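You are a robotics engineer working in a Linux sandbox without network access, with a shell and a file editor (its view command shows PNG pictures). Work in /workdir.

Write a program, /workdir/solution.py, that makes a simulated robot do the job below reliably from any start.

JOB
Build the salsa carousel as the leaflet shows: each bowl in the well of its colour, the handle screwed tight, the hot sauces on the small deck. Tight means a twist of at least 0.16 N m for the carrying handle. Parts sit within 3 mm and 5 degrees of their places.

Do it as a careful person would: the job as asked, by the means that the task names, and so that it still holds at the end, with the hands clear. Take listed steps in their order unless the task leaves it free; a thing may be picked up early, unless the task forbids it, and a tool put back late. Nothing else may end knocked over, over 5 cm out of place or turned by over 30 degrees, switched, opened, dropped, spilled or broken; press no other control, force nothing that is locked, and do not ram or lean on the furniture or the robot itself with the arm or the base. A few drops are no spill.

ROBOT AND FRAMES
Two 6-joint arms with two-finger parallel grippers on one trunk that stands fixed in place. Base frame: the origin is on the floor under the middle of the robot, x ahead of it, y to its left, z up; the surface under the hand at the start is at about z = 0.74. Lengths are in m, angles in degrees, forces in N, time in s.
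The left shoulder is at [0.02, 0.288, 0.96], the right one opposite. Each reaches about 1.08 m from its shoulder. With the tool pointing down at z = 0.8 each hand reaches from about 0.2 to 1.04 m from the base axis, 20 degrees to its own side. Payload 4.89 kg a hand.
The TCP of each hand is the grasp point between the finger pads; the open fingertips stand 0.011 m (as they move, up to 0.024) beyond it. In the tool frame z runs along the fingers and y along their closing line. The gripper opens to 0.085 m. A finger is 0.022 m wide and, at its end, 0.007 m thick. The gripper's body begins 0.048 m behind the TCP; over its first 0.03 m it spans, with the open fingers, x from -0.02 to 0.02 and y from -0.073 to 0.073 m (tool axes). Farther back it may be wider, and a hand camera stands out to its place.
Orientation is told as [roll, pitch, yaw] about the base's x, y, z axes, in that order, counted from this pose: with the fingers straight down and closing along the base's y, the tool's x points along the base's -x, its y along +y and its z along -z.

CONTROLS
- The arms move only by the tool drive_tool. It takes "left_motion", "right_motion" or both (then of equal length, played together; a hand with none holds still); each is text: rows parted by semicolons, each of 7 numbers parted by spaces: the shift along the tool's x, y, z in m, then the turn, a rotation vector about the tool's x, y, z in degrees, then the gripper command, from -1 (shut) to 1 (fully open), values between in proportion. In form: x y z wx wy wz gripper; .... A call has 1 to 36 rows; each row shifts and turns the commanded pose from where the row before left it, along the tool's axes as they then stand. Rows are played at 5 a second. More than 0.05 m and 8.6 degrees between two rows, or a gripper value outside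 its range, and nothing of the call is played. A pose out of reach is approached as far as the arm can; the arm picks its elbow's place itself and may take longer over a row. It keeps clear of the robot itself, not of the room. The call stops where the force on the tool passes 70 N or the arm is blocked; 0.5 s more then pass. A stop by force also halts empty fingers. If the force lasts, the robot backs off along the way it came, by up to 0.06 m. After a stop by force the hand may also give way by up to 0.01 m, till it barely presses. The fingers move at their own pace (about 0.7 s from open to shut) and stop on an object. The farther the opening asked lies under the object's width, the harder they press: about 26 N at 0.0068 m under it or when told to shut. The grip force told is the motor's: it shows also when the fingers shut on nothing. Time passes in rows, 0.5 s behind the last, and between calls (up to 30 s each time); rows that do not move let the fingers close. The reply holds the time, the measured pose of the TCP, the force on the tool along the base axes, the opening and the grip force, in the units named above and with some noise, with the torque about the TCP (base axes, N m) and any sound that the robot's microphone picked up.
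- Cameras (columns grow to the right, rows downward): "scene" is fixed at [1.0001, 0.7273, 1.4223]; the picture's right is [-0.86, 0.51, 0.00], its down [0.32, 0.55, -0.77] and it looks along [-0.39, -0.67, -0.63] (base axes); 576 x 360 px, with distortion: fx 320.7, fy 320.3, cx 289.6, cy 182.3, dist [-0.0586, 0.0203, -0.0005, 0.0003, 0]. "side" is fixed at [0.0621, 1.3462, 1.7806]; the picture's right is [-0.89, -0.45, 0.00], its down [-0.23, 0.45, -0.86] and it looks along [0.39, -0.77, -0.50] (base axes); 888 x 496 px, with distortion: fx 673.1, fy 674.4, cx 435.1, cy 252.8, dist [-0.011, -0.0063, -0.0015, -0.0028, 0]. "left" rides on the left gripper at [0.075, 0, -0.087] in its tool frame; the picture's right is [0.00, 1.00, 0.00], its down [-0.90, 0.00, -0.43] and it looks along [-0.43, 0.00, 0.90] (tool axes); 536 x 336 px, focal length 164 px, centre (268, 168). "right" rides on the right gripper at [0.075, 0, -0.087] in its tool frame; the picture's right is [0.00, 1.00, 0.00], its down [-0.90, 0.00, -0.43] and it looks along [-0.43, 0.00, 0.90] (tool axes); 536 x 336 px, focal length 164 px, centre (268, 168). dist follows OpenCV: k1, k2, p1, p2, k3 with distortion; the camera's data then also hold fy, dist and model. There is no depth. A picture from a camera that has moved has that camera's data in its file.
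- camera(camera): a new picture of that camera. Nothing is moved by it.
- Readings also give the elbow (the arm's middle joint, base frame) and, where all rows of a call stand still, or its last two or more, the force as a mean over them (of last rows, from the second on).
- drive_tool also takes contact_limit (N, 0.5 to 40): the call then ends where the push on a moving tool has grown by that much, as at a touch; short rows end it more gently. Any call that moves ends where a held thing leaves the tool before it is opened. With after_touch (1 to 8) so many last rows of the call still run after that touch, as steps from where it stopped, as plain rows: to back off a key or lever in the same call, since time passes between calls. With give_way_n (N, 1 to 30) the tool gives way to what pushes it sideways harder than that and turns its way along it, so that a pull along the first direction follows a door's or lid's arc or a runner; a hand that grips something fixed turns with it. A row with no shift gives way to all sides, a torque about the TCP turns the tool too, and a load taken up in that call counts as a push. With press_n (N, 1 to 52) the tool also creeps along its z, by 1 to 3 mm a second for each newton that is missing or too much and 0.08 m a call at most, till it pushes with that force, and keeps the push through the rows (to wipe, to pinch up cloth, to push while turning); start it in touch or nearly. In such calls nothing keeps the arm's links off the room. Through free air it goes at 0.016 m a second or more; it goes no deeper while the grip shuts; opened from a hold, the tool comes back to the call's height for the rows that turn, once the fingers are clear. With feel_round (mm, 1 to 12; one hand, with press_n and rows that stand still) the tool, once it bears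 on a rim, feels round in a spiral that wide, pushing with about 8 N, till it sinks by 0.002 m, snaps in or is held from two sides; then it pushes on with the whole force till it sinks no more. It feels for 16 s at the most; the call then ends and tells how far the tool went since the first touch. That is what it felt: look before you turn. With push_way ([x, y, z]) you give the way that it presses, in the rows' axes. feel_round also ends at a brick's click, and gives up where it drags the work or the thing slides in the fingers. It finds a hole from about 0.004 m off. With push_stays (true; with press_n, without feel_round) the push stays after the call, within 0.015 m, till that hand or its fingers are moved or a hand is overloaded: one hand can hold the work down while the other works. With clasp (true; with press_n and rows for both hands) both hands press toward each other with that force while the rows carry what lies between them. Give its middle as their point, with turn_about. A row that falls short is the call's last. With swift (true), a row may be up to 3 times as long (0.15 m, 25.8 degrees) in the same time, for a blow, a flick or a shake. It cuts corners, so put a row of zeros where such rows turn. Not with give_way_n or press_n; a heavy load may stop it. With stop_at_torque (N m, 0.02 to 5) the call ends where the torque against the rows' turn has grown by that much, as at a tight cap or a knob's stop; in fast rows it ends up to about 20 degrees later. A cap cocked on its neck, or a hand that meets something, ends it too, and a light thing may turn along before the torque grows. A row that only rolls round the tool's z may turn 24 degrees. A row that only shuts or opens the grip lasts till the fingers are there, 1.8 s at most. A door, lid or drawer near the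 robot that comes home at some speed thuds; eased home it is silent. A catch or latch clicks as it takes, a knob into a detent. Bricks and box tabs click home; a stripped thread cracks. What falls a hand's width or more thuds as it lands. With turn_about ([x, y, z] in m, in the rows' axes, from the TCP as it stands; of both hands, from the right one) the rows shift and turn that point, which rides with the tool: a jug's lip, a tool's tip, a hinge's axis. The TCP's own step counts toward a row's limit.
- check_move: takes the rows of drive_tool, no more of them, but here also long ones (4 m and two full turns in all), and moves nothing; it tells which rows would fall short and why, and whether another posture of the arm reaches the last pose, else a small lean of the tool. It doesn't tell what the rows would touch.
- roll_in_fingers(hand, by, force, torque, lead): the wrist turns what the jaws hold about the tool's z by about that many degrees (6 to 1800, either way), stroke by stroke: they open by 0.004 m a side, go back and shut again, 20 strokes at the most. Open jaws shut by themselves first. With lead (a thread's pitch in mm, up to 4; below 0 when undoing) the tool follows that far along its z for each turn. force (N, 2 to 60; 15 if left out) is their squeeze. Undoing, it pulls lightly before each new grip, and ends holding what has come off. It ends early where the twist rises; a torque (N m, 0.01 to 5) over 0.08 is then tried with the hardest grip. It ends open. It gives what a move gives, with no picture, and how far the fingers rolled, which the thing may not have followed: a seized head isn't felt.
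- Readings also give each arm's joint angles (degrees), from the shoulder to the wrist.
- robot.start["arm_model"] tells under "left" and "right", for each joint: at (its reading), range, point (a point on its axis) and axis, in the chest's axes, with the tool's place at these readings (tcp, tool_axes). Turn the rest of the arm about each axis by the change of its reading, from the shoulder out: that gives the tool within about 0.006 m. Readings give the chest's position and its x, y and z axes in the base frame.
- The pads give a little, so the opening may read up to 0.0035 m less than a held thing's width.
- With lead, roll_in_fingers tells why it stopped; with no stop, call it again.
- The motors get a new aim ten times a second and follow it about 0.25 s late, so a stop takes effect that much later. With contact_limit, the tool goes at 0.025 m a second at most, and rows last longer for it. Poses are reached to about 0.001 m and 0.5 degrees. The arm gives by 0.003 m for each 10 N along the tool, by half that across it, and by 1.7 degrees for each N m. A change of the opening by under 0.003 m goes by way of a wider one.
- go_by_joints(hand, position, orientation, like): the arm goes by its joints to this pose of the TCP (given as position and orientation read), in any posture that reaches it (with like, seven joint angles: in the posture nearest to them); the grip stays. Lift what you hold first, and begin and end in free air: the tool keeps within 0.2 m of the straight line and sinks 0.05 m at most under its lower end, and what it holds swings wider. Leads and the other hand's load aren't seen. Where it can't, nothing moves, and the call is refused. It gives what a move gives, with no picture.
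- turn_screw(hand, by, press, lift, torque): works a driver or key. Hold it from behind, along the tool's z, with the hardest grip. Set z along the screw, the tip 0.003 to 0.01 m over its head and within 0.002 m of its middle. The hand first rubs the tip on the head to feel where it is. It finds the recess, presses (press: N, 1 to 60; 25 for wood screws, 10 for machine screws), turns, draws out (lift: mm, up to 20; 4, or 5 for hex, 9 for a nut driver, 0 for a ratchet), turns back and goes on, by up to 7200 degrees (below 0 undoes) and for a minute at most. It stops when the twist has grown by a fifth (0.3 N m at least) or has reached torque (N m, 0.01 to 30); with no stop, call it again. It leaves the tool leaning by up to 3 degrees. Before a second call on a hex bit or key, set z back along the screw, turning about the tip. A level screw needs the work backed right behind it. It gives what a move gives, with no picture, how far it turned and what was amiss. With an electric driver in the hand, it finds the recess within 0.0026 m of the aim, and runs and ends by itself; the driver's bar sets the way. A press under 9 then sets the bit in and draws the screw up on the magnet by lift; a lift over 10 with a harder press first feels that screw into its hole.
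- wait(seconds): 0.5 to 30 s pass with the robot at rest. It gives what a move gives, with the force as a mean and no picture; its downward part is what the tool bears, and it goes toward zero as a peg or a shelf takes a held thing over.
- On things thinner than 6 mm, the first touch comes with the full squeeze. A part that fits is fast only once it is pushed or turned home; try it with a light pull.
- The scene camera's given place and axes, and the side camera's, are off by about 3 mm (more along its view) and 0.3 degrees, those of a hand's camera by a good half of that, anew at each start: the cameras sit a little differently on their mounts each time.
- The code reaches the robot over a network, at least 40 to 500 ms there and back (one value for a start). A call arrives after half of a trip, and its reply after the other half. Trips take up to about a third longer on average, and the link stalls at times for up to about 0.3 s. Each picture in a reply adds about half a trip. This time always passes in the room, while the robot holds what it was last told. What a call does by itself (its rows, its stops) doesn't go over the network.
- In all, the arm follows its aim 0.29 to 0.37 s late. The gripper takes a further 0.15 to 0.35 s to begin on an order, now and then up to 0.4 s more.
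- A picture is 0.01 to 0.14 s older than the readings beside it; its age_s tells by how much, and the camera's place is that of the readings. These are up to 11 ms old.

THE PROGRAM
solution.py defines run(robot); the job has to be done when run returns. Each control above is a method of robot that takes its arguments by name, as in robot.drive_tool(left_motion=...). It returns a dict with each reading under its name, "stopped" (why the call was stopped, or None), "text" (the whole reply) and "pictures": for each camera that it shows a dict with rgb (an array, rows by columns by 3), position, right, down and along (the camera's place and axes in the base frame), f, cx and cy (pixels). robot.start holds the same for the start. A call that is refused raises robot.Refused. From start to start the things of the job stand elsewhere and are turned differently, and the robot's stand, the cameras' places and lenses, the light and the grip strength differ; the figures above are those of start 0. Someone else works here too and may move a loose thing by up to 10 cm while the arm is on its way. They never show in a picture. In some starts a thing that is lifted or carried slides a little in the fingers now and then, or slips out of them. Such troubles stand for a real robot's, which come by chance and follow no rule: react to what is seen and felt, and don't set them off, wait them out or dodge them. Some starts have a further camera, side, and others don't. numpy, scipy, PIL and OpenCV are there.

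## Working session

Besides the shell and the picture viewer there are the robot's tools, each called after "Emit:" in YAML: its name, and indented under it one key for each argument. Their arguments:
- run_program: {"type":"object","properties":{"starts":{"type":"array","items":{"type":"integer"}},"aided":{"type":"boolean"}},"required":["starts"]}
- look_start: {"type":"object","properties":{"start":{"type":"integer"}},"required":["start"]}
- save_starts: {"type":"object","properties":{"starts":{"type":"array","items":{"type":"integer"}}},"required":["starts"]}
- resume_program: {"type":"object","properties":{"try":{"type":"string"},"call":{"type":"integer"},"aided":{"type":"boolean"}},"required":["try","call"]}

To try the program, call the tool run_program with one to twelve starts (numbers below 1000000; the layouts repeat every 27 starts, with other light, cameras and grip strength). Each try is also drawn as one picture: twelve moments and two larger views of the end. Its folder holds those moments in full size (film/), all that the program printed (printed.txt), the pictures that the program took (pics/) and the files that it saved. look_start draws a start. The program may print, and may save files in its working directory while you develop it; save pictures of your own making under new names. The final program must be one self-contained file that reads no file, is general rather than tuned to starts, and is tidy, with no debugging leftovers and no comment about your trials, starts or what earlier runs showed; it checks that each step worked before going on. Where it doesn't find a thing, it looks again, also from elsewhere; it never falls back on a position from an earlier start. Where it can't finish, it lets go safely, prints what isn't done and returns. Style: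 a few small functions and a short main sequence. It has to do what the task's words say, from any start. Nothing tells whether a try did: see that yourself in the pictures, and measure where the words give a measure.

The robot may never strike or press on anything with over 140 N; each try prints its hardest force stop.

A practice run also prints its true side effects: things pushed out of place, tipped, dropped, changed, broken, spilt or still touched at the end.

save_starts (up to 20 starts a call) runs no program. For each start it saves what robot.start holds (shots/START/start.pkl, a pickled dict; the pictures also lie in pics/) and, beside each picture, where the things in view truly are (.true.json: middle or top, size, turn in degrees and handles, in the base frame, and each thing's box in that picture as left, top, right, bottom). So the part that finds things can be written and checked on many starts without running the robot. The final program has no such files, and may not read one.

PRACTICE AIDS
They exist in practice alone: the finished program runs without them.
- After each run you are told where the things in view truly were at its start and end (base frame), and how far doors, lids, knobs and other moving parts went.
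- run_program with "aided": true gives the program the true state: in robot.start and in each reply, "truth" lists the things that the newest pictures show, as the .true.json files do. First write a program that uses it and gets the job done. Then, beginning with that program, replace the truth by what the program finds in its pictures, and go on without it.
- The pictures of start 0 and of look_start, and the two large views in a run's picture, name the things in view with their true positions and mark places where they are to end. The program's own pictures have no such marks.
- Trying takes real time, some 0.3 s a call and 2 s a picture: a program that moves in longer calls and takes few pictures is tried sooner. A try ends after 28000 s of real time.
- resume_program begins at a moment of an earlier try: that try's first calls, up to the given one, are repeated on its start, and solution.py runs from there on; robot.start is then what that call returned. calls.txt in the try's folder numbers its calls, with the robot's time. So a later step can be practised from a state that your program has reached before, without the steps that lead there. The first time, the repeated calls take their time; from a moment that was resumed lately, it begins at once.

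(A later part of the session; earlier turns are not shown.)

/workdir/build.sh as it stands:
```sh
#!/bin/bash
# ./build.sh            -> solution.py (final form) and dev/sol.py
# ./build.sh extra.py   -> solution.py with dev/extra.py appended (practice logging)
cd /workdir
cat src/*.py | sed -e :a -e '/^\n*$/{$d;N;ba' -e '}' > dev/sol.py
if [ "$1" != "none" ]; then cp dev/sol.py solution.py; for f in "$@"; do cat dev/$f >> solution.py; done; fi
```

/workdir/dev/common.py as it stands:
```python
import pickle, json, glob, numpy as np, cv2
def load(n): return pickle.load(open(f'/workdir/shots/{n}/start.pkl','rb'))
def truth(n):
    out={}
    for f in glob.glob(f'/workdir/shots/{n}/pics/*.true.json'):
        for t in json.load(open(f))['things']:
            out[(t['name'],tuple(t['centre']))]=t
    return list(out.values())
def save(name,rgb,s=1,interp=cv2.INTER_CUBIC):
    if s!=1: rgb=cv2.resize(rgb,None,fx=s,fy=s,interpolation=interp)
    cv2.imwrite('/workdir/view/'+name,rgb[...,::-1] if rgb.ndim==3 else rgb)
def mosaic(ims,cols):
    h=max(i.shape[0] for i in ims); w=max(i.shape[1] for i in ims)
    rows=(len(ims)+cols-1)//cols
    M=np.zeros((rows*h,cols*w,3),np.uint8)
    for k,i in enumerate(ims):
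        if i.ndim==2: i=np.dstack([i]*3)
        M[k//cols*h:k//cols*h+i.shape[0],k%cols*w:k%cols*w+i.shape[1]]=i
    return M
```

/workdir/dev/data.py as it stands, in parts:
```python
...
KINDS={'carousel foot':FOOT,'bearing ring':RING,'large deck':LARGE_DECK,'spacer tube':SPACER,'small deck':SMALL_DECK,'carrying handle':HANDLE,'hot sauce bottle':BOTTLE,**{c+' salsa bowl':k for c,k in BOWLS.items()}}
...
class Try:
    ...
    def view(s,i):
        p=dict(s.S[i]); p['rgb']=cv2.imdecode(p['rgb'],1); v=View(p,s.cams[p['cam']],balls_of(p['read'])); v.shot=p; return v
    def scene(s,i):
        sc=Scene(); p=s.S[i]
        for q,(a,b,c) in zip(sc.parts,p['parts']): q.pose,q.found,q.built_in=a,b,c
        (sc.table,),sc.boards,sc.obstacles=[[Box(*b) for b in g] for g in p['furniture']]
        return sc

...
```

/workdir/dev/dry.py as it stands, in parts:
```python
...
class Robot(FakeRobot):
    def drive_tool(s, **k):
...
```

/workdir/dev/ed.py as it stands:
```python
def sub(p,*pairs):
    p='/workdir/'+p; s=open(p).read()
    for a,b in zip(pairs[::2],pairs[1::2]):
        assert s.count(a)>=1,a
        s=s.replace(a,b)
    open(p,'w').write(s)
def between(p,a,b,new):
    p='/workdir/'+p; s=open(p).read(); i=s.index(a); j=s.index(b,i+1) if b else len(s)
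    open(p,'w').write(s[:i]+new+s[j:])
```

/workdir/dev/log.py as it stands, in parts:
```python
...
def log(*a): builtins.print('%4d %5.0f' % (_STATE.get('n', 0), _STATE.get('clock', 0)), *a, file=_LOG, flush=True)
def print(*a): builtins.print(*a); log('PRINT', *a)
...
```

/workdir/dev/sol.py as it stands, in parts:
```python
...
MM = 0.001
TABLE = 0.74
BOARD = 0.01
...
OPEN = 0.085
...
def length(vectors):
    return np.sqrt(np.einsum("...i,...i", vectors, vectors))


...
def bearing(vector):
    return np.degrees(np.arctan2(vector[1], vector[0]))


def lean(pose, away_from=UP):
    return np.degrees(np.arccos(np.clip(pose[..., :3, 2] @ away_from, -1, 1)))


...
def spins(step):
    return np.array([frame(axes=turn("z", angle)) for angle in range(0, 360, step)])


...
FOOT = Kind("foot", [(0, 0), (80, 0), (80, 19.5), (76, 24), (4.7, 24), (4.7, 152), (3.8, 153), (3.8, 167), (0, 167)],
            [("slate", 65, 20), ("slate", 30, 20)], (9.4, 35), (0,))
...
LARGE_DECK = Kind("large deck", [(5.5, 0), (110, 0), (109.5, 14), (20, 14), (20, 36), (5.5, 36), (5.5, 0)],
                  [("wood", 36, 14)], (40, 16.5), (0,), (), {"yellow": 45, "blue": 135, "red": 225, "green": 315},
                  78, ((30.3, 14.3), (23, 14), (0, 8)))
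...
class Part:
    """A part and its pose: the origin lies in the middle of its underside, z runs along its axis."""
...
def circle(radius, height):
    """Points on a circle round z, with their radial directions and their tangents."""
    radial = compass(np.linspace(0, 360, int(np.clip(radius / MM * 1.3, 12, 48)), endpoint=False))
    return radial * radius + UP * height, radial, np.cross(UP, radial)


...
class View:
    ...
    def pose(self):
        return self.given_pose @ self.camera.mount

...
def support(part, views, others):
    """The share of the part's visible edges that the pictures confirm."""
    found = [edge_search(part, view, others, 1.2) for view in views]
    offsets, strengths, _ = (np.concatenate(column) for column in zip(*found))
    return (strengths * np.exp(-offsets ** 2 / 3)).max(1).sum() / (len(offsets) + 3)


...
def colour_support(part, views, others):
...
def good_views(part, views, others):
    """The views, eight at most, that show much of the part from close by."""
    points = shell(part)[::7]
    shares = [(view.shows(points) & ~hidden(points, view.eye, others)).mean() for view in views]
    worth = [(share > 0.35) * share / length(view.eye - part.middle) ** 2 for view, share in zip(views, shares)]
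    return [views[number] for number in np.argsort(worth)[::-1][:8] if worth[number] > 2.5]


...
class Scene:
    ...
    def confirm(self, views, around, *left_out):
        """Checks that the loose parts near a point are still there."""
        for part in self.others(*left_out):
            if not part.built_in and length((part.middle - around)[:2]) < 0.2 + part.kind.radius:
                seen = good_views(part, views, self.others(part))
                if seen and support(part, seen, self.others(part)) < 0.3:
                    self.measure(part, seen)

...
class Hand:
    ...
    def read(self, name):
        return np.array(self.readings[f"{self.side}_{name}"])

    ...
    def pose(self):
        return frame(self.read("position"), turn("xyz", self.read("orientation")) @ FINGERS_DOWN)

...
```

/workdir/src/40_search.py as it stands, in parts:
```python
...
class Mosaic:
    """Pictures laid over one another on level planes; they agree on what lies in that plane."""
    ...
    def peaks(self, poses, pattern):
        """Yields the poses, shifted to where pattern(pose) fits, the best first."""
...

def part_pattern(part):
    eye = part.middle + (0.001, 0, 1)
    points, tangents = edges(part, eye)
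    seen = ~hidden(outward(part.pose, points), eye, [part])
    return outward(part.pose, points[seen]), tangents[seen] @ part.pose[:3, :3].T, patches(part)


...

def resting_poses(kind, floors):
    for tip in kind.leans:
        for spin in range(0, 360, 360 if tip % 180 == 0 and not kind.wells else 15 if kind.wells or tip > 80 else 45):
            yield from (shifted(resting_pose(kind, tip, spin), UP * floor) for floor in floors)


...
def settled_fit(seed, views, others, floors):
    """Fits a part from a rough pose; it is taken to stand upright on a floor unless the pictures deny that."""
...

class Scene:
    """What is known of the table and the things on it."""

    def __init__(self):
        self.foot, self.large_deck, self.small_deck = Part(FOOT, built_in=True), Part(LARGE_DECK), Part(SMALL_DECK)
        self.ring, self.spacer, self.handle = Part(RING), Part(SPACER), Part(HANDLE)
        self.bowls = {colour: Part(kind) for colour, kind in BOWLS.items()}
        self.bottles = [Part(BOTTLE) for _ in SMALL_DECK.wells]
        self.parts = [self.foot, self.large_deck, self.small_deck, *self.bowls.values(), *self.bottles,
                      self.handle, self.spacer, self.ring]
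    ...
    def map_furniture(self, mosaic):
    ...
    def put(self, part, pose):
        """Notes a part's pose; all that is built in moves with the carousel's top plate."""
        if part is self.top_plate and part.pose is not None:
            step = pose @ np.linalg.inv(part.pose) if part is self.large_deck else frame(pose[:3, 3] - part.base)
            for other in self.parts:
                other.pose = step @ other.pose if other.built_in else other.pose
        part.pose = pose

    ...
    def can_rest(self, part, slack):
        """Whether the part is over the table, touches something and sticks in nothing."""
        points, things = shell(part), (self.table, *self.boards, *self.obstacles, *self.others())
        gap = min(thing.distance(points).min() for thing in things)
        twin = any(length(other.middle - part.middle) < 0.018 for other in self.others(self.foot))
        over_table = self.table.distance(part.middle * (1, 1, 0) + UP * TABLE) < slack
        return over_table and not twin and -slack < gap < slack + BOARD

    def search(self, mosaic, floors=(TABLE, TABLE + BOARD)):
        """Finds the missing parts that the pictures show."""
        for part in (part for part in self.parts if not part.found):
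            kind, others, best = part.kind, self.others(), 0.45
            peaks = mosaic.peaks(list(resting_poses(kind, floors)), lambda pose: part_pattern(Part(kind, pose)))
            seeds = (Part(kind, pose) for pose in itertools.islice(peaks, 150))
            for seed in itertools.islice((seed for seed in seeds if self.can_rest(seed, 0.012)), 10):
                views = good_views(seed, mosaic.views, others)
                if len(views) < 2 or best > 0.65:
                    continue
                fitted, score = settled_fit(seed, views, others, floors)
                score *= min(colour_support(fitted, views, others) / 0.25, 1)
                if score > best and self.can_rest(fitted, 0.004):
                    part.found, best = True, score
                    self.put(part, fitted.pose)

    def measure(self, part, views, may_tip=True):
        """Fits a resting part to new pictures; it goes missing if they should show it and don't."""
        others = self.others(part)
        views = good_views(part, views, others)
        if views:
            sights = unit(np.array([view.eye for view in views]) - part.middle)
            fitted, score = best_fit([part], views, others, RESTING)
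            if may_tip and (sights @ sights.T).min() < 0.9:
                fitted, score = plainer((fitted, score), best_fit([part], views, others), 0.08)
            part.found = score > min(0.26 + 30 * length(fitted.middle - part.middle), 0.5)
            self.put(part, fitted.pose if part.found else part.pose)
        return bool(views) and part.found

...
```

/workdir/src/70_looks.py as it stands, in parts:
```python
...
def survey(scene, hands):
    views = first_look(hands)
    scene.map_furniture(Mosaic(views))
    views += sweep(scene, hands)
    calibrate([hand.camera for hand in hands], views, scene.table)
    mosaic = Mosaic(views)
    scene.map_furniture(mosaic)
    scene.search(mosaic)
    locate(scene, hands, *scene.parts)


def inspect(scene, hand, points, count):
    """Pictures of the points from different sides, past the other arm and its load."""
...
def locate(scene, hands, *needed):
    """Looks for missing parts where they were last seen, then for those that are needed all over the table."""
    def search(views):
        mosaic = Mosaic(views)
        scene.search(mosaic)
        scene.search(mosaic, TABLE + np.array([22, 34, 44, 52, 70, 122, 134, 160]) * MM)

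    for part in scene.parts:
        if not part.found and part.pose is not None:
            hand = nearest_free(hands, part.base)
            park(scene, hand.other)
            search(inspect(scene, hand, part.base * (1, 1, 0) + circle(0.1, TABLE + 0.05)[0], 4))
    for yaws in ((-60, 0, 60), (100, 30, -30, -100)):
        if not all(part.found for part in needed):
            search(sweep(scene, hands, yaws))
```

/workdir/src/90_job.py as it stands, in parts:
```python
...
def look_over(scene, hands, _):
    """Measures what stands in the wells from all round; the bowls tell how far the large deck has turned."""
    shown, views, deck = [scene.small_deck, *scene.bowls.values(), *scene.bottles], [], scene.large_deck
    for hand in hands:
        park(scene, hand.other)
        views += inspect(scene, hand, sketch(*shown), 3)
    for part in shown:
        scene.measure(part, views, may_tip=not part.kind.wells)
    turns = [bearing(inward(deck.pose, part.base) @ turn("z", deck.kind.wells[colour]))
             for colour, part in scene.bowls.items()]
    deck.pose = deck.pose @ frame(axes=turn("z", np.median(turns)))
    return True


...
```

```bash
cd /workdir/dev && cat ed.py && grep -l "held thing left" ../runs/*/log.txt; for f in $(grep -l "held thing left" ../runs/*/log.txt); do grep -B5 "held thing left" $f | cut -c1-170; echo; done; cat t13.py | head -40
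```

```text
def sub(p,*pairs):
    p='/workdir/'+p; s=open(p).read()
    for a,b in zip(pairs[::2],pairs[1::2]):
        assert s.count(a)>=1,a
        s=s.replace(a,b)
    open(p,'w').write(s)
def between(p,a,b,new):
    p='/workdir/'+p; s=open(p).read(); i=s.index(a); j=s.index(b,i+1) if b else len(s)
    open(p,'w').write(s[:i]+new+s[j:])
../runs/013_start11/log.txt
../runs/014_start2/log.txt
../runs/017_start123/log.txt
../runs/017_start126/log.txt
../runs/018_start154/log.txt
 207   310   check {'stopped': None, 'text': 'right hand would fall short: row 16, 17, 18, 19, 24, 25, 26, 27, 28, 29, 30, 31 (row 16: the arm would meet the other arm; s
 208   310   check {'stopped': None, 'text': 'right hand would fall short: row 19, 20, 21, 22 (row 19: the arm would meet the other arm; short by 0.013 m and 2.0 degrees;
 210   315   r drive 17x 92mm  [561.8 285.4 946.1] [  0.1  19.8 -59.9] F [0.6 0.  0. ] Tz -0.05 w 0.0853 0.0  
 211   315   picture 58 right
 211   315   search hot sauce       [494.2 403.5 749.4] lean 0.0 TRUE err [ 0.2  0.5 -0.6] tilt 0
 213   321   l drive 15x 360mm  [666.8 361.4 978.1] [-1.7 27.3 34.2] F [-1.2  0.   0.7] Tz -0.04 w 0.0 22.4 stopped in row 15 (left hand): the held thing left the tool; t

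 194   338   l drive 1x 1mm  [769.9 262.8 825.4] [ -0.1 -45.1   6.1] F [-0.6 -0.2 -0.3] Tz -0.03 w 0.0564 0.0  
 195   340   l drive 1x 1mm  [771.1 263.2 824.6] [  0.  -45.1   6.1] F [ 0.2 -0.1 -0.1] Tz 0.03 w 0.0564 0.1  
 196   342   l drive 7x 35mm {'contact_limit': 4} [771.  264.  791.3] [  0.2 -44.6   5.9] F [0.4 0.2 0.3] Tz 0.02 w 0.0564 0.1  
 197   344   l drive 1x 0mm  [770.9 264.  791.3] [  0.1 -44.6   6. ] F [0.1 1.  0.3] Tz -0.1 w 0.0403 26.7  
 198   346   l drive 5x 20mm  [770.7 264.8 810.2] [  0.1 -44.5   6. ] F [-0.1 -0.5 -4.1] Tz 0.02 w 0.0403 27.0  
 199   348   l drive 8x 157mm  [772.  266.1 920.1] [  0.1 -44.7   6. ] F [ 0.   0.9 -0.6] Tz 0.0 w 0.0 21.8 stopped in row 8 (left hand): the held thing left the tool; th

  89   150     fit bearing ring    [ 952.9 -415.6  740. ] lean 0.0 TRUE err [-0.1  0.4 -0. ] tilt 0 moved [ 0.1 -0.3 -0. ] sup 0.81 1 views
  90   151   r drive 1x 2mm  [ 947.1 -415.4  800.6] [  0.1 -34.8   0.1] F [0.3 0.1 0.5] Tz 0.01 w 0.0665 0.0  
  91   153   r drive 7x 35mm {'contact_limit': 4} [ 947.2 -414.8  765.7] [  0.  -34.8   0.1] F [-0.5 -0.1  0.3] Tz 0.02 w 0.0665 0.0  
  92   155   r drive 1x 0mm  [ 947.1 -414.8  765.7] [  0.  -34.8   0.1] F [-1.   0.3  0.5] Tz 0.0 w 0.0489 34.3  
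  93   157   r drive 5x 20mm  [ 948.1 -415.5  785.5] [  0.  -34.8   0.1] F [0.5 0.2 0.2] Tz 0.02 w 0.0489 34.9  
  94   159   r drive 9x 165mm  [ 948.  -415.7  898.3] [  0.1 -34.7   0. ] F [-0.2 -0.5 -1.1] Tz 0.03 w 0.0 28.0 stopped in row 8 (right hand): the held thing left the too

 246   378     fit yellow bowl     [ 475.7 -263.9  745.4] lean 17.0 TRUE err [-0.6  0.3 -0.2] tilt 17 moved [-0.6  0.2  0. ] sup 0.68 1 views
 247   380   r drive 2x 1mm  [ 467.5 -263.2  817.2] [-5.  -1.6 13.9] F [0.3 0.4 0.2] Tz 0.0 w 0.0732 0.1  
 248   382   r drive 7x 35mm {'contact_limit': 4} [ 466.6 -263.1  783.1] [-4.7 -1.1 14.2] F [ 0.7 -0.2  0. ] Tz -0.01 w 0.0732 0.1  
 249   384   r drive 1x 0mm  [ 466.5 -263.1  783.3] [-4.7 -1.1 14.2] F [-0.3  0.   0.2] Tz -0.02 w 0.0574 19.7  
 250   386   r drive 5x 20mm  [ 466.2 -263.   803.2] [-4.7 -1.1 14.2] F [ 0.4 -0.4 -0.7] Tz 0.03 w 0.0574 19.7  
 251   388   r drive 9x 165mm  [ 466.1 -263.   919.8] [-4.8 -1.2 14.2] F [0.2 0.2 0.1] Tz -0.01 w 0.0002 14.5 stopped in row 9 (right hand): the held thing left the tool;

 337   558   r drive 8x 35mm {'contact_limit': 4} [ 768.5 -179.4  790.4] [ 0.  -0.1 14.8] F [-0.3 -0.1 -0.1] Tz 0.0 w 0.0405 0.1  
 338   559   r drive 1x 0mm  [ 768.5 -179.5  790.4] [-0.1 -0.1 14.9] F [-0.1  0.   0.2] Tz -0.02 w 0.0248 30.7  
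 339   561   r drive 5x 20mm  [ 767.5 -179.8  810.2] [ 0.  -0.1 14.8] F [-0.2  0.2 -1.5] Tz -0.02 w 0.0248 30.6  
 340   564   r drive 8x 155mm  [ 768.4 -179.7  967.1] [-0.2  0.3 14.8] F [ 0.4  0.7 -0.5] Tz -0.02 w 0.0248 31.1  
 340   564 SET_DOWN right
 342   567   r drive 10x 244mm  [666.   24.2 963.3] [-0.2 -0.2 14.8] F [-0.4 -0.1  0.3] Tz -0.03 w 0.0001 19.4 stopped in row 10 (right hand): the held thing left the too

from data import *
ims=[]
for r in ['016_start82','016_start84','016_start86','016_start89','016_start90','016_start93']:
    T=Try(r); 
    tr={t['name']:t for s in T.S[:30] for t in s['truth'] or []}
    c=np.array(tr['bowl board']['centre']); print(r,tr['bowl board'],tr.get('deck board'))
    n=len(T.S)
    idx=[i for i in range(n) if r!='016_start82' or i<78]
    N=420; tot=np.zeros((N,N,3));w=np.zeros((N,N))+1e-6
    P=np.stack(np.meshgrid(np.linspace(-.21,.21,N),np.linspace(-.21,.21,N),indexing='ij'),-1); P=np.concatenate([P+c[:2],np.full((N,N,1),.755)],-1)
    for i in idx:
        v=T.view(i); q=np.float32(v.project(P)); ww=cv2.remap(v.worth,q,None,1)/length(P-v.eye)**4
        tot+=cv2.remap(v.rgb,q,None,1)*ww[...,None]; w+=ww
    ims.append(np.uint8(tot/w[...,None]))
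save('a.png',mosaic(ims,3))
```

```bash
cd /workdir/dev && export OMP_NUM_THREADS=1 OPENBLAS_NUM_THREADS=1 && cp -r ../src ../src_018 && python - <<'E'
from ed import *
sub('src/40_search.py',
'''def resting_poses(kind, floors):
    for tip in kind.leans:
        for spin in range(0, 360, 360 if tip % 180 == 0 and not kind.wells else 15 if kind.wells or tip > 80 else 45):
''','''def resting_poses(kind, leans, floors):
    for tip in leans:
        for spin in np.linspace(0, 360, int(23.5 * np.sin(np.radians(tip))) + 1, endpoint=False):
''',
'''def part_pattern(part):
    eye''','''def part_pattern(kind, pose):
    part = Part(kind, pose)
    eye''',
'''PEGS =''','''GROUND, PERCHES = TABLE + np.array([0, BOARD]), TABLE + np.array([22, 34, 44, 52, 66, 78, 122, 134, 160]) * MM
ANY_LEAN = np.linspace(0, 180, 9)
PEGS =''',
'''class Scene:
''','''def line_up_wells(kind, pose, views, others):
    def agreement(spun):
        return support(Part(kind, spun), views, others) * colour_support(Part(kind, spun), views, others)

    return max(pose @ spins(4), key=agreement) if kind.wells else pose


class Scene:
''')
between('src/40_search.py','    def search(self','    def measure(self','''    def search(self, mosaic, floors=GROUND, tumbled=False):
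        """Finds the missing parts that the pictures show, resting as they usually do or at any lean."""
        for part in (part for part in self.parts if not part.found):
            kind, others, best = replace(part.kind, wells={}), self.others(), 0.45
            poses = list(resting_poses(kind, ANY_LEAN if tumbled else kind.leans, floors))
            seeds = (Part(kind, pose) for pose in itertools.islice(mosaic.peaks(poses, partial(part_pattern, kind)), 150))
            for seed in itertools.islice((seed for seed in seeds if self.can_rest(seed, 0.012)), 10):
                views = good_views(seed, mosaic.views, others)
                if len(views) < 2 or best > 0.65:
                    continue
                fitted, score = settled_fit(seed, views, others, floors)
                score *= min(colour_support(fitted, views, others) / 0.25, 1)
                if score > best and self.can_rest(fitted, 0.004):
                    part.found, best = True, score
                    self.put(part, line_up_wells(part.kind, fitted.pose, views, others))

''')
sub('src/70_looks.py','''        scene.search(mosaic)
        scene.search(mosaic, TABLE + np.array([22, 34, 44, 52, 70, 122, 134, 160]) * MM)
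''','''        for tumbled, floors in itertools.product((False, True), (GROUND, PERCHES)):
            scene.search(mosaic, floors, tumbled)
''')
E
cat > t18.py <<'E'
# replays the first search of recorded tries and compares with the truth
import sys,time
from data import *
for r in sorted(glob.glob('/workdir/runs/'+sys.argv[1]))[int(sys.argv[2])::2]:
    name=r.split('/')[-1]
    try: T=Try(name)
    except Exception: continue
    n=next(i for i,s in enumerate(T.S) if s['parts'] and s['parts'][0][1])
    V=[T.view(i) for i in range(n)]; old=T.scene(n); sc=Scene(); t0=time.time(); m=Mosaic(V); sc.map_furniture(m); sc.search(m)
    tr=[t for s in T.S[:n] for t in s['truth'] or []]; out=[]
    for p in sc.parts:
        c=[t for t in tr if KINDS.get(t['name']) is p.kind]
        if not p.found: out.append(p.kind.name+' LOST'); continue
        t=min(c,key=lambda t:length(p.middle-t['centre'])); e=length(p.middle-t['centre'])*1000
        if e>2 or abs(min(lean(p.pose),180-lean(p.pose))-min(t['tilt'],180-t['tilt']))>3: out.append('%s %.1f lean %.0f/%d'%(p.kind.name,e,lean(p.pose),t['tilt']))
        if p.kind.wells:
            k=360 if p.kind is LARGE_DECK else 120; out.append('yaw %.1f'%((bearing(p.pose[:3,0])-t['yaw']+k/2)%k-k/2))
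    print(name,n,'%.0fs'%(time.time()-t0),out,flush=True)
E
../build.sh none; (python t18.py '01[678]*' 0 > /tmp/a.txt &  python t18.py '01[678]*' 1 > /tmp/b.txt; wait); cat /tmp/a.txt /tmp/b.txt
```

```text
016_start100 30 31s ['yaw 2.0', 'yaw -1.0']
016_start82 30 31s ['yaw 0.0', 'yaw -2.0']
016_start84 30 35s ['yaw 1.0', 'yaw 2.0']
016_start89 29 28s ['yaw 1.0', 'yaw -2.0']
016_start93 30 32s ['yaw -1.0', 'yaw -0.0', 'green bowl 1.3 lean 6/0']
017_start109 30 29s ['yaw -0.0', 'yaw -2.0']
017_start115 29 32s ['yaw 2.0', 'yaw 1.0']
017_start122 29 36s ['yaw 2.0', 'yaw 2.0']
017_start126 30 32s ['yaw 1.0', 'yaw -1.0']
018_start136 30 33s ['yaw 0.0', 'yaw -2.0']
018_start151 30 31s ['yaw 1.0', 'yaw -0.0']
018_start154 30 36s ['yaw -2.0', 'yaw -1.0']
018_start156 30 33s ['yaw -0.0', 'yaw -1.0']
018_start161 30 33s ['yaw 1.0', 'yaw 2.0']
016_start102 30 31s ['yaw -0.0', 'yaw -1.0']
016_start83 30 33s ['yaw 0.0', 'yaw -1.0']
016_start86 29 29s ['yaw -0.0', 'yaw -0.0']
016_start90 30 32s ['yaw 1.0', 'yaw 2.0']
017_start108 29 31s ['yaw -2.0', 'yaw -1.0']
017_start112 30 36s ['yaw 1.0', 'yaw 1.0']
017_start118 29 30s ['yaw 1.0', 'yaw 2.0']
017_start123 30 33s ['yaw -2.0', 'yaw -0.0']
017_start130 30 38s ['yaw 1.0', 'yaw 2.0']
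018_start142 29 37s ['yaw 2.0', 'yaw 1.0']
018_start153 30 37s ['yaw 1.0', 'yaw -1.0']
018_start155 30 35s ['yaw 2.0', 'yaw -0.0']
018_start158 30 30s ['yaw 0.0', 'yaw 0.0']
```

```bash
cd /workdir/dev && export OMP_NUM_THREADS=1 OPENBLAS_NUM_THREADS=1 && python - <<'E'
from ed import *
sub('src/70_looks.py','''            search(inspect(scene, hand, part.base * (1, 1, 0) + circle(0.1, TABLE + 0.05)[0], 4))
''','''            views = inspect(scene, hand, part.base * (1, 1, 0) + circle(0.1, TABLE + 0.05)[0], 4)
            scene.confirm(views, part.base)
            search(views)
''')
sub('src/90_job.py','''        scene.measure(part, views, may_tip=not part.kind.wells)
''','''        scene.measure(part, views, may_tip=not part.kind.wells)
    locate(scene, hands)
''')
E
cat > drop.py <<'E'


# ================= practice only: lets parts fall on purpose
import random
_DROP = {}; _rng = random.Random(); _P = globals().get('_P', 0.45)
_command = Hand.command
def _cmd(self, control, **k):
    key = self.side + '_motion'
    if self.held and control == 'drive_tool' and len(k) == 1 and self.held.kind is not FOOT:
        left = _DROP.setdefault(self.held, _rng.randint(8, 26) if _rng.random() < _P else 10 ** 6)
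        rows = [r.split() for r in k[key].split(';')]
        _DROP[self.held] -= len(rows)
        if left < len(rows):
            _DROP[self.held] = 10 ** 6
            rows = (rows + [['0'] * 7] * 4)[:min(left, 31) + 4]
            g = '%.3f' % min(2 * (float(self.read('width')) + 0.008) / OPEN - 1, 1)
            rows = rows[:-4] + [r[:6] + [g] for r in rows[-4:]]
            log('PRINT DROP', self.held.kind.name)
            self.robot.drive_tool(**{key: '; '.join(map(' '.join, rows))})
            k[key] = '0 0 0 0 0 0 -1'
    return _command(self, control, **k)
Hand.command = _cmd
E
../build.sh log.py drop.py
```

```text
(no output)
```

Emit:
run_program:
  starts: [162,165,166,168,170,171,173,174,176]
  aided: true

```text
start 162: the program ran to its end; ended at 1728 s after 940 calls; force stops 0; side effects: none; picture: runs/019_start162/film.png
truly, at the start (base frame, m): carousel foot middle [0.748, -0.1, 0.823], turned -90.0 degrees; bearing ring middle [0.561, -0.336, 0.755], turned -41.0 degrees; large deck middle [0.766, 0.277, 0.768], turned -82.0 degrees; spacer tube middle [0.676, -0.316, 0.775], turned 37.0 degrees; small deck middle [0.777, -0.265, 0.767], turned -7.0 degrees; red salsa bowl middle [0.916, -0.501, 0.758], turned -15.0 degrees; green salsa bowl middle [0.72, -0.567, 0.763], turned 126.0 degrees; yellow salsa bowl middle [0.618, -0.003, 0.758], turned 168.0 degrees; blue salsa bowl middle [0.56, -0.533, 0.768], turned 173.0 degrees; hot sauce bottle middle [0.588, 0.307, 0.798], turned 94.0 degrees; hot sauce bottle middle [0.789, 0.023, 0.788], turned -73.0 degrees; hot sauce bottle middle [0.588, -0.103, 0.788], turned -30.0 degrees; carrying handle middle [0.594, -0.22, 0.788], turned 154.0 degrees; bowl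 board middle [0.713, -0.4, 0.75], turned -90.0 degrees; deck board middle [0.698, 0.207, 0.745], turned -85.0 degrees
truly, at the end (base frame, m): carousel foot middle [0.748, -0.1, 0.823], turned -90.0 degrees; bearing ring middle [0.748, -0.101, 0.769], turned -90.0 degrees; large deck middle [0.749, -0.101, 0.792], turned -135.0 degrees; spacer tube middle [0.689, -0.157, 0.799], turned 66.0 degrees; small deck middle [0.796, -0.364, 0.767], turned 0.0 degrees; red salsa bowl middle [0.748, -0.023, 0.8], turned -29.0 degrees; green salsa bowl middle [0.671, -0.102, 0.8], turned 171.0 degrees; yellow salsa bowl middle [0.75, -0.177, 0.8], turned 165.0 degrees; blue salsa bowl middle [0.824, -0.099, 0.8], turned -110.0 degrees; hot sauce bottle middle [0.588, 0.307, 0.798], turned 94.0 degrees; hot sauce bottle middle [0.665, 0.107, 0.798], turned -72.0 degrees; hot sauce bottle middle [0.656, -0.284, 0.798], turned -45.0 degrees; carrying handle middle [0.597, -0.214, 0.788], turned 156.0 degrees
Trying again: the large deck slipped out of the fingers.
Trying again: the blue bowl slipped out of the fingers.
Trying again: the yellow bowl slipped out of the fingers.
Trying again: the spacer tube slipped out of the fingers.
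Stopped, as all tries with the spacer tube have failed. Not done: small deck, hot sauce, hot sauce, hot sauce, carrying handle, spacer tube.
END calls 940 pics 189 real 2872 cpu 397 MB 340

start 165: the program ran to its end; ended at 1493 s after 741 calls; force stops 0; side effects: salsa bowl red was dropped, not set down; salsa bowl green was dropped, not set down; salsa sauce was dropped, not set down; picture: runs/019_start165/film.png
truly, at the start (base frame, m): carousel foot middle [0.719, -0.032, 0.823], turned -21.0 degrees; bearing ring middle [0.876, -0.395, 0.745], turned 32.0 degrees; large deck middle [0.68, 0.239, 0.768], turned -1.0 degrees; spacer tube middle [0.505, -0.267, 0.775], turned -97.0 degrees; small deck middle [0.717, -0.248, 0.767], turned -90.0 degrees; red salsa bowl middle [0.533, 0.024, 0.758], turned 19.0 degrees; green salsa bowl middle [0.646, -0.41, 0.768], turned 177.0 degrees; yellow salsa bowl middle [0.549, -0.158, 0.765], turned 77.0 degrees; blue salsa bowl middle [0.475, -0.428, 0.768], turned 23.0 degrees; hot sauce bottle middle [0.523, 0.365, 0.798], turned 150.0 degrees; hot sauce bottle middle [0.583, -0.064, 0.788], turned 5.0 degrees; hot sauce bottle middle [0.466, -0.089, 0.788], turned 32.0 degrees; carrying handle middle [0.632, -0.524, 0.754], turned 0.0 degrees; deck board middle [0.663, 0.24, 0.745], turned -90.0 degrees; bowl board middle [0.638, -0.319, 0.75], turned -90.0 degrees
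truly, at the end (base frame, m): carousel foot middle [0.665, 0.007, 0.823], turned -19.0 degrees; bearing ring middle [0.665, 0.007, 0.769], turned 24.0 degrees; large deck middle [0.664, 0.007, 0.792], turned 0.0 degrees; spacer tube middle [0.505, -0.267, 0.775], turned -97.0 degrees; small deck middle [0.717, -0.248, 0.767], turned -90.0 degrees; red salsa bowl middle [0.593, -0.634, 0.025], turned 79.0 degrees; green salsa bowl middle [0.719, -0.048, 0.8], turned 40.0 degrees; yellow salsa bowl middle [0.719, 0.063, 0.8], turned 58.0 degrees; blue salsa bowl middle [0.609, 0.062, 0.8], turned -13.0 degrees; hot sauce bottle middle [0.523, 0.365, 0.798], turned 149.0 degrees; hot sauce bottle middle [0.585, -0.295, 0.798], turned -12.0 degrees; hot sauce bottle middle [0.466, -0.089, 0.788], turned 32.0 degrees; carrying handle middle [0.632, -0.524, 0.754], turned 0.0 degrees; bowl board middle [0.638, -0.319, 0.75], turned -90.0 degrees
Trying again: the bearing ring slipped out of the fingers.
Trying again: the red bowl slipped out of the fingers.
Trying again: the hot sauce slipped out of the fingers.
Trying again: the green bowl slipped out of the fingers.
Stopped, as the red bowl is nowhere to be seen. Not done: small deck, red bowl, hot sauce, hot sauce, hot sauce, carrying handle, spacer tube.
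END calls 741 pics 190 real 2656 cpu 566 MB 361

start 166: the program ran to its end; ended at 599 s after 365 calls; force stops 0; side effects: none; picture: runs/019_start166/film.png
truly, at the start (base frame, m): carousel foot middle [0.648, 0.0, 0.823], turned -90.0 degrees; bearing ring middle [0.703, -0.496, 0.745], turned -151.0 degrees; large deck middle [0.694, 0.352, 0.768], turned -97.0 degrees; spacer tube middle [0.43, -0.413, 0.765], turned 141.0 degrees; small deck middle [0.638, -0.211, 0.767], turned -177.0 degrees; red salsa bowl middle [0.517, -0.104, 0.758], turned -7.0 degrees; green salsa bowl middle [0.512, -0.267, 0.768], turned 156.0 degrees; yellow salsa bowl middle [0.444, 0.098, 0.758], turned 26.0 degrees; blue salsa bowl middle [0.722, -0.385, 0.768], turned 56.0 degrees; hot sauce bottle middle [0.443, 0.404, 0.798], turned -162.0 degrees; hot sauce bottle middle [0.597, 0.165, 0.798], turned 74.0 degrees; hot sauce bottle middle [0.764, 0.055, 0.788], turned -40.0 degrees; carrying handle middle [0.582, -0.474, 0.788], turned -77.0 degrees; deck board middle [0.599, 0.285, 0.745], turned -91.0 degrees; bowl board middle [0.613, -0.3, 0.75], turned -90.0 degrees; carousel leaflet middle [0.914, -0.05, 0.873], turned -90.0 degrees
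truly, at the end (base frame, m): carousel foot middle [0.648, 0.0, 0.823], turned -90.0 degrees; bearing ring middle [0.649, -0.001, 0.769], turned -78.0 degrees; large deck middle [0.632, 0.055, 0.845], turned -118.0 degrees; spacer tube middle [0.43, -0.413, 0.765], turned 141.0 degrees; small deck middle [0.638, -0.211, 0.767], turned -177.0 degrees; red salsa bowl middle [0.517, -0.104, 0.758], turned -7.0 degrees; green salsa bowl middle [0.512, -0.267, 0.768], turned 156.0 degrees; yellow salsa bowl middle [0.444, 0.098, 0.758], turned 26.0 degrees; blue salsa bowl middle [0.722, -0.385, 0.768], turned 56.0 degrees; hot sauce bottle middle [0.443, 0.404, 0.798], turned -162.0 degrees; hot sauce bottle middle [0.597, 0.165, 0.798], turned 74.0 degrees; hot sauce bottle middle [0.543, 0.236, 0.798], turned -55.0 degrees; carrying handle middle [0.582, -0.474, 0.788], turned -77.0 degrees; bowl board middle [0.613, -0.3, 0.75], turned -90.0 degrees; deck board middle [0.599, 0.285, 0.745], turned -91.0 degrees
Trying again: the bearing ring slipped out of the fingers.
Trying again: the large deck slipped out of the fingers.
Stopped, as the large deck is nowhere to be seen. Not done: large deck, small deck, blue bowl, yellow bowl, green bowl, red bowl, hot sauce, hot sauce, hot sauce, carrying handle, spacer tube.
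END calls 365 pics 100 real 1044 cpu 166 MB 342

start 168: the program ran to its end; ended at 648 s after 386 calls; force stops 0; side effects: salsa bowl blue broken; picture: runs/019_start168/film.png
truly, at the start (base frame, m): carousel foot middle [0.72, -0.031, 0.823], turned 161.0 degrees; bearing ring middle [0.751, -0.237, 0.755], turned -178.0 degrees; large deck middle [0.849, 0.406, 0.768], turned -37.0 degrees; spacer tube middle [0.895, -0.125, 0.765], turned -119.0 degrees; small deck middle [0.88, -0.26, 0.767], turned -118.0 degrees; red salsa bowl middle [0.927, -0.032, 0.758], turned 25.0 degrees; green salsa bowl middle [0.881, -0.478, 0.758], turned 171.0 degrees; yellow salsa bowl middle [0.768, -0.507, 0.758], turned 122.0 degrees; blue salsa bowl middle [0.625, -0.391, 0.763], turned 75.0 degrees; hot sauce bottle middle [0.703, 0.115, 0.788], turned -28.0 degrees; hot sauce bottle middle [0.813, 0.149, 0.788], turned 136.0 degrees; hot sauce bottle middle [0.652, 0.178, 0.798], turned -73.0 degrees; carrying handle middle [0.751, -0.171, 0.798], turned -179.0 degrees; bowl board middle [0.813, -0.3, 0.75], turned -90.0 degrees; deck board middle [0.808, 0.299, 0.745], turned -90.0 degrees
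truly, at the end (base frame, m): carousel foot middle [0.72, -0.031, 0.823], turned 161.0 degrees; large deck middle [0.72, -0.031, 0.792], turned -61.0 degrees; spacer tube middle [0.895, -0.125, 0.765], turned -119.0 degrees; small deck middle [0.88, -0.26, 0.767], turned -118.0 degrees; red salsa bowl middle [0.927, -0.032, 0.758], turned 25.0 degrees; green salsa bowl middle [0.881, -0.478, 0.758], turned 171.0 degrees; yellow salsa bowl middle [0.768, -0.507, 0.758], turned 122.0 degrees; blue salsa bowl middle [8.95, 9.35, -60.018], turned 84.0 degrees; hot sauce bottle middle [0.703, 0.115, 0.788], turned -28.0 degrees; hot sauce bottle middle [0.813, 0.149, 0.788], turned 136.0 degrees; hot sauce bottle middle [0.652, 0.178, 0.798], turned -73.0 degrees; carrying handle middle [0.751, -0.171, 0.798], turned -179.0 degrees
Trying again: the bearing ring slipped out of the fingers.
Trying again: the large deck slipped out of the fingers.
Trying again: the blue bowl slipped out of the fingers.
Stopped, as the blue bowl is nowhere to be seen. Not done: small deck, blue bowl, yellow bowl, green bowl, red bowl, hot sauce, hot sauce, hot sauce, carrying handle, spacer tube.
END calls 386 pics 106 real 1142 cpu 165 MB 344

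start 170: the program ran to its end; ended at 917 s after 456 calls; force stops 0; side effects: none; picture: runs/019_start170/film.png
truly, at the start (base frame, m): carousel foot middle [0.773, -0.131, 0.823], turned 169.0 degrees; bearing ring middle [0.909, -0.448, 0.745], turned 30.0 degrees; large deck middle [0.754, 0.1, 0.768], turned 87.0 degrees; spacer tube middle [0.643, -0.324, 0.775], turned 173.0 degrees; small deck middle [0.793, -0.33, 0.767], turned -90.0 degrees; red salsa bowl middle [0.612, -0.423, 0.768], turned -79.0 degrees; green salsa bowl middle [0.602, -0.568, 0.763], turned 74.0 degrees; yellow salsa bowl middle [0.793, -0.485, 0.768], turned -41.0 degrees; blue salsa bowl middle [0.859, -0.575, 0.758], turned -67.0 degrees; hot sauce bottle middle [0.515, 0.046, 0.788], turned 11.0 degrees; hot sauce bottle middle [0.63, 0.374, 0.755], turned -178.0 degrees; hot sauce bottle middle [0.642, -0.056, 0.788], turned -82.0 degrees; carrying handle middle [0.522, -0.432, 0.788], turned 2.0 degrees; bowl board middle [0.713, -0.4, 0.75], turned -90.0 degrees; deck board middle [0.713, 0.19, 0.745], turned -90.0 degrees
truly, at the end (base frame, m): carousel foot middle [0.773, -0.131, 0.823], turned 169.0 degrees; bearing ring middle [0.773, -0.132, 0.769], turned -51.0 degrees; large deck middle [0.773, -0.131, 0.792], turned 106.0 degrees; spacer tube middle [0.643, -0.324, 0.775], turned 173.0 degrees; small deck middle [0.793, -0.33, 0.767], turned -90.0 degrees; red salsa bowl middle [0.621, -0.415, 0.775], turned -89.0 degrees; green salsa bowl middle [0.811, -0.064, 0.8], turned 134.0 degrees; yellow salsa bowl middle [0.707, -0.094, 0.8], turned -41.0 degrees; blue salsa bowl middle [0.735, -0.199, 0.8], turned -66.0 degrees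; hot sauce bottle middle [0.515, 0.046, 0.788], turned 11.0 degrees; hot sauce bottle middle [0.63, 0.374, 0.755], turned -178.0 degrees; hot sauce bottle middle [0.642, -0.056, 0.788], turned -82.0 degrees; carrying handle middle [0.522, -0.432, 0.788], turned 2.0 degrees
Trying again: the bearing ring slipped out of the fingers.
Trying again: the large deck slipped out of the fingers.
Trying again: the red bowl slipped out of the fingers.
Stopped, as the red bowl is nowhere to be seen. Not done: small deck, red bowl, hot sauce, hot sauce, hot sauce, carrying handle, spacer tube.
END calls 456 pics 120 real 1520 cpu 192 MB 338

start 171: the program ran to its end; ended at 1938 s after 1117 calls; force stops 0; side effects: salsa bowl red was dropped, not set down; salsa sauce was dropped, not set down; salsa bowl green was dropped, not set down; picture: runs/019_start171/film.png
truly, at the start (base frame, m): carousel foot middle [0.641, -0.016, 0.823], turned -166.0 degrees; bearing ring middle [0.81, -0.358, 0.755], turned 33.0 degrees; large deck middle [0.8, 0.39, 0.768], turned -101.0 degrees; spacer tube middle [0.868, -0.479, 0.765], turned -88.0 degrees; small deck middle [0.793, -0.23, 0.767], turned -90.0 degrees; red salsa bowl middle [0.731, -0.363, 0.768], turned -93.0 degrees; green salsa bowl middle [0.587, -0.439, 0.768], turned -56.0 degrees; yellow salsa bowl middle [0.85, -0.042, 0.758], turned 84.0 degrees; blue salsa bowl middle [0.585, -0.189, 0.768], turned -9.0 degrees; hot sauce bottle middle [0.546, 0.369, 0.798], turned -129.0 degrees; hot sauce bottle middle [0.61, 0.389, 0.798], turned -36.0 degrees; hot sauce bottle middle [0.552, 0.127, 0.788], turned 28.0 degrees; carrying handle middle [0.756, -0.506, 0.754], turned 6.0 degrees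; bowl board middle [0.713, -0.3, 0.75], turned -90.0 degrees; deck board middle [0.71, 0.299, 0.745], turned -93.0 degrees
truly, at the end (base frame, m): carousel foot middle [0.641, -0.017, 0.823], turned -166.0 degrees; bearing ring middle [0.641, -0.017, 0.769], turned 20.0 degrees; large deck middle [0.64, -0.016, 0.792], turned -122.0 degrees; spacer tube middle [0.641, -0.016, 0.835], turned -73.0 degrees; small deck middle [0.64, -0.017, 0.877], turned -90.0 degrees; red salsa bowl middle [0.623, 0.06, 0.8], turned -50.0 degrees; green salsa bowl middle [0.565, -0.034, 0.8], turned -142.0 degrees; yellow salsa bowl middle [0.657, -0.092, 0.8], turned 113.0 degrees; blue salsa bowl middle [0.717, 0.001, 0.8], turned -10.0 degrees; hot sauce bottle middle [0.599, -0.016, 0.913], turned 135.0 degrees; hot sauce bottle middle [0.662, 0.02, 0.913], turned 99.0 degrees; hot sauce bottle middle [0.662, -0.054, 0.913], turned -166.0 degrees; carrying handle middle [0.641, -0.017, 0.944], turned -104.0 degrees
Trying again: the bearing ring slipped out of the fingers.
Trying again: the green bowl slipped out of the fingers.
Trying again: the red bowl slipped out of the fingers.
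Trying again: the carrying handle slipped out of the fingers.
Trying again: the hot sauce slipped out of the fingers.
The carousel is built.
END calls 1117 pics 269 real 3171 cpu 314 MB 443

start 173: the program ran to its end; ended at 700 s after 399 calls; force stops 0; side effects: none; picture: runs/019_start173/film.png
truly, at the start (base frame, m): carousel foot middle [0.643, 0.077, 0.823], turned 38.0 degrees; bearing ring middle [0.747, -0.323, 0.755], turned 177.0 degrees; large deck middle [0.706, 0.353, 0.768], turned -2.0 degrees; spacer tube middle [0.795, -0.416, 0.765], turned -8.0 degrees; small deck middle [0.717, -0.139, 0.767], turned -156.0 degrees; red salsa bowl middle [0.481, -0.013, 0.758], turned -172.0 degrees; green salsa bowl middle [0.577, -0.444, 0.758], turned -164.0 degrees; yellow salsa bowl middle [0.569, -0.11, 0.768], turned -82.0 degrees; blue salsa bowl middle [0.473, -0.181, 0.763], turned -57.0 degrees; hot sauce bottle middle [0.54, 0.271, 0.798], turned 108.0 degrees; hot sauce bottle middle [0.494, 0.403, 0.798], turned -129.0 degrees; hot sauce bottle middle [0.463, 0.103, 0.788], turned 75.0 degrees; carrying handle middle [0.479, -0.346, 0.788], turned 82.0 degrees; bowl board middle [0.663, -0.25, 0.75], turned -90.0 degrees; deck board middle [0.656, 0.355, 0.745], turned -92.0 degrees; carousel leaflet middle [0.955, 0.099, 0.873], turned -89.0 degrees
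truly, at the end (base frame, m): carousel foot middle [0.604, 0.033, 0.823], turned 40.0 degrees; bearing ring middle [0.604, 0.032, 0.769], turned -155.0 degrees; large deck middle [0.604, 0.033, 0.792], turned -16.0 degrees; spacer tube middle [0.795, -0.416, 0.765], turned -8.0 degrees; small deck middle [0.717, -0.139, 0.767], turned -156.0 degrees; red salsa bowl middle [0.506, 0.184, 0.758], turned -175.0 degrees; green salsa bowl middle [0.577, -0.444, 0.758], turned -164.0 degrees; yellow salsa bowl middle [0.586, -0.227, 0.768], turned -81.0 degrees; blue salsa bowl middle [0.54, -0.185, 0.775], turned 24.0 degrees; hot sauce bottle middle [0.54, 0.271, 0.798], turned 108.0 degrees; hot sauce bottle middle [0.494, 0.403, 0.798], turned -129.0 degrees; hot sauce bottle middle [0.463, 0.103, 0.788], turned 75.0 degrees; carrying handle middle [0.479, -0.346, 0.788], turned 82.0 degrees
Trying again: the blue bowl slipped out of the fingers.
Stopped, as the blue bowl is nowhere to be seen. Not done: small deck, blue bowl, yellow bowl, green bowl, red bowl, hot sauce, hot sauce, hot sauce, carrying handle, spacer tube.
END calls 399 pics 105 real 1291 cpu 175 MB 338

start 174: the program ran to its end; ended at 1617 s after 847 calls; force stops 0; side effects: none; picture: runs/019_start174/film.png
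truly, at the start (base frame, m): carousel foot middle [0.796, 0.031, 0.823], turned 79.0 degrees; bearing ring middle [0.725, -0.327, 0.755], turned -108.0 degrees; large deck middle [0.792, 0.362, 0.768], turned -103.0 degrees; spacer tube middle [0.871, -0.27, 0.775], turned 167.0 degrees; small deck middle [0.761, -0.168, 0.767], turned 16.0 degrees; red salsa bowl middle [0.779, -0.433, 0.758], turned 114.0 degrees; green salsa bowl middle [0.864, -0.426, 0.758], turned 18.0 degrees; yellow salsa bowl middle [0.621, -0.009, 0.758], turned 45.0 degrees; blue salsa bowl middle [0.564, -0.253, 0.764], turned 177.0 degrees; hot sauce bottle middle [0.749, 0.187, 0.788], turned 179.0 degrees; hot sauce bottle middle [0.612, 0.369, 0.798], turned -2.0 degrees; hot sauce bottle middle [0.609, 0.544, 0.754], turned -172.0 degrees; carrying handle middle [0.661, -0.458, 0.788], turned -44.0 degrees; bowl board middle [0.751, -0.254, 0.75], turned -86.0 degrees; deck board middle [0.763, 0.34, 0.745], turned -90.0 degrees
truly, at the end (base frame, m): carousel foot middle [0.796, 0.031, 0.823], turned 79.0 degrees; bearing ring middle [0.797, 0.031, 0.769], turned 20.0 degrees; large deck middle [0.797, 0.031, 0.792], turned -120.0 degrees; spacer tube middle [0.796, 0.032, 0.835], turned -113.0 degrees; small deck middle [0.796, 0.031, 0.877], turned 29.0 degrees; red salsa bowl middle [0.777, 0.106, 0.8], turned 173.0 degrees; green salsa bowl middle [0.722, 0.01, 0.8], turned 33.0 degrees; yellow salsa bowl middle [0.817, -0.044, 0.8], turned 104.0 degrees; blue salsa bowl middle [0.872, 0.05, 0.8], turned -87.0 degrees; hot sauce bottle middle [0.818, -0.005, 0.913], turned 167.0 degrees; hot sauce bottle middle [0.753, 0.032, 0.913], turned 56.0 degrees; hot sauce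 bottle middle [0.817, 0.069, 0.913], turned -75.0 degrees; carrying handle middle [0.796, 0.031, 0.943], turned 30.0 degrees
Trying again: the bearing ring or a thing near it isn't where it was.
Trying again: the bearing ring slipped out of the fingers.
Trying again: the spacer tube slipped out of the fingers.
Trying again: the hot sauce slipped out of the fingers.
Trying again: the hot sauce did not go into its place.
The carousel is built.
END calls 847 pics 178 real 2736 cpu 110 MB 343

start 176: the program ran to its end; ended at 1333 s after 707 calls; force stops 0; side effects: none; picture: runs/019_start176/film.png
truly, at the start (base frame, m): carousel foot middle [0.739, 0.038, 0.823], turned 180.0 degrees; bearing ring middle [0.936, -0.411, 0.745], turned 10.0 degrees; large deck middle [0.756, 0.419, 0.768], turned 98.0 degrees; spacer tube middle [0.523, -0.317, 0.765], turned -67.0 degrees; small deck middle [0.798, -0.151, 0.767], turned 110.0 degrees; red salsa bowl middle [0.735, -0.291, 0.768], turned -26.0 degrees; green salsa bowl middle [0.599, -0.44, 0.758], turned -49.0 degrees; yellow salsa bowl middle [0.562, 0.1, 0.758], turned -95.0 degrees; blue salsa bowl middle [0.775, -0.435, 0.758], turned -69.0 degrees; hot sauce bottle middle [0.549, 0.413, 0.798], turned -102.0 degrees; hot sauce bottle middle [0.737, 0.265, 0.798], turned 102.0 degrees; hot sauce bottle middle [0.737, 0.161, 0.788], turned 83.0 degrees; carrying handle middle [0.615, -0.234, 0.798], turned -28.0 degrees; bowl board middle [0.713, -0.25, 0.75], turned -90.0 degrees; deck board middle [0.713, 0.34, 0.745], turned -90.0 degrees
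truly, at the end (base frame, m): carousel foot middle [0.739, 0.038, 0.823], turned 180.0 degrees; bearing ring middle [0.739, 0.038, 0.769], turned 52.0 degrees; large deck middle [0.739, 0.038, 0.792], turned 75.0 degrees; spacer tube middle [0.738, 0.038, 0.835], turned -24.0 degrees; small deck middle [0.739, 0.038, 0.877], turned 149.0 degrees; red salsa bowl middle [0.777, -0.029, 0.8], turned 19.0 degrees; green salsa bowl middle [0.806, 0.077, 0.8], turned -49.0 degrees; yellow salsa bowl middle [0.701, 0.105, 0.8], turned -83.0 degrees; blue salsa bowl middle [0.671, -0.001, 0.8], turned -11.0 degrees; hot sauce bottle middle [0.761, 0.074, 0.913], turned -42.0 degrees; hot sauce bottle middle [0.697, 0.039, 0.913], turned 46.0 degrees; hot sauce bottle middle [0.759, 0.002, 0.913], turned -169.0 degrees; carrying handle middle [0.739, 0.038, 0.944], turned 20.0 degrees
Trying again: the bearing ring or a thing near it isn't where it was.
Trying again: the bearing ring slipped out of the fingers.
Trying again: the hot sauce slipped out of the fingers.
Trying again: the blue bowl slipped out of the fingers.
Trying again: the yellow bowl slipped out of the fingers.
Trying again: the carrying handle slipped out of the fingers.
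The carousel is built.
END calls 707 pics 158 real 2178 cpu 105 MB 360
```

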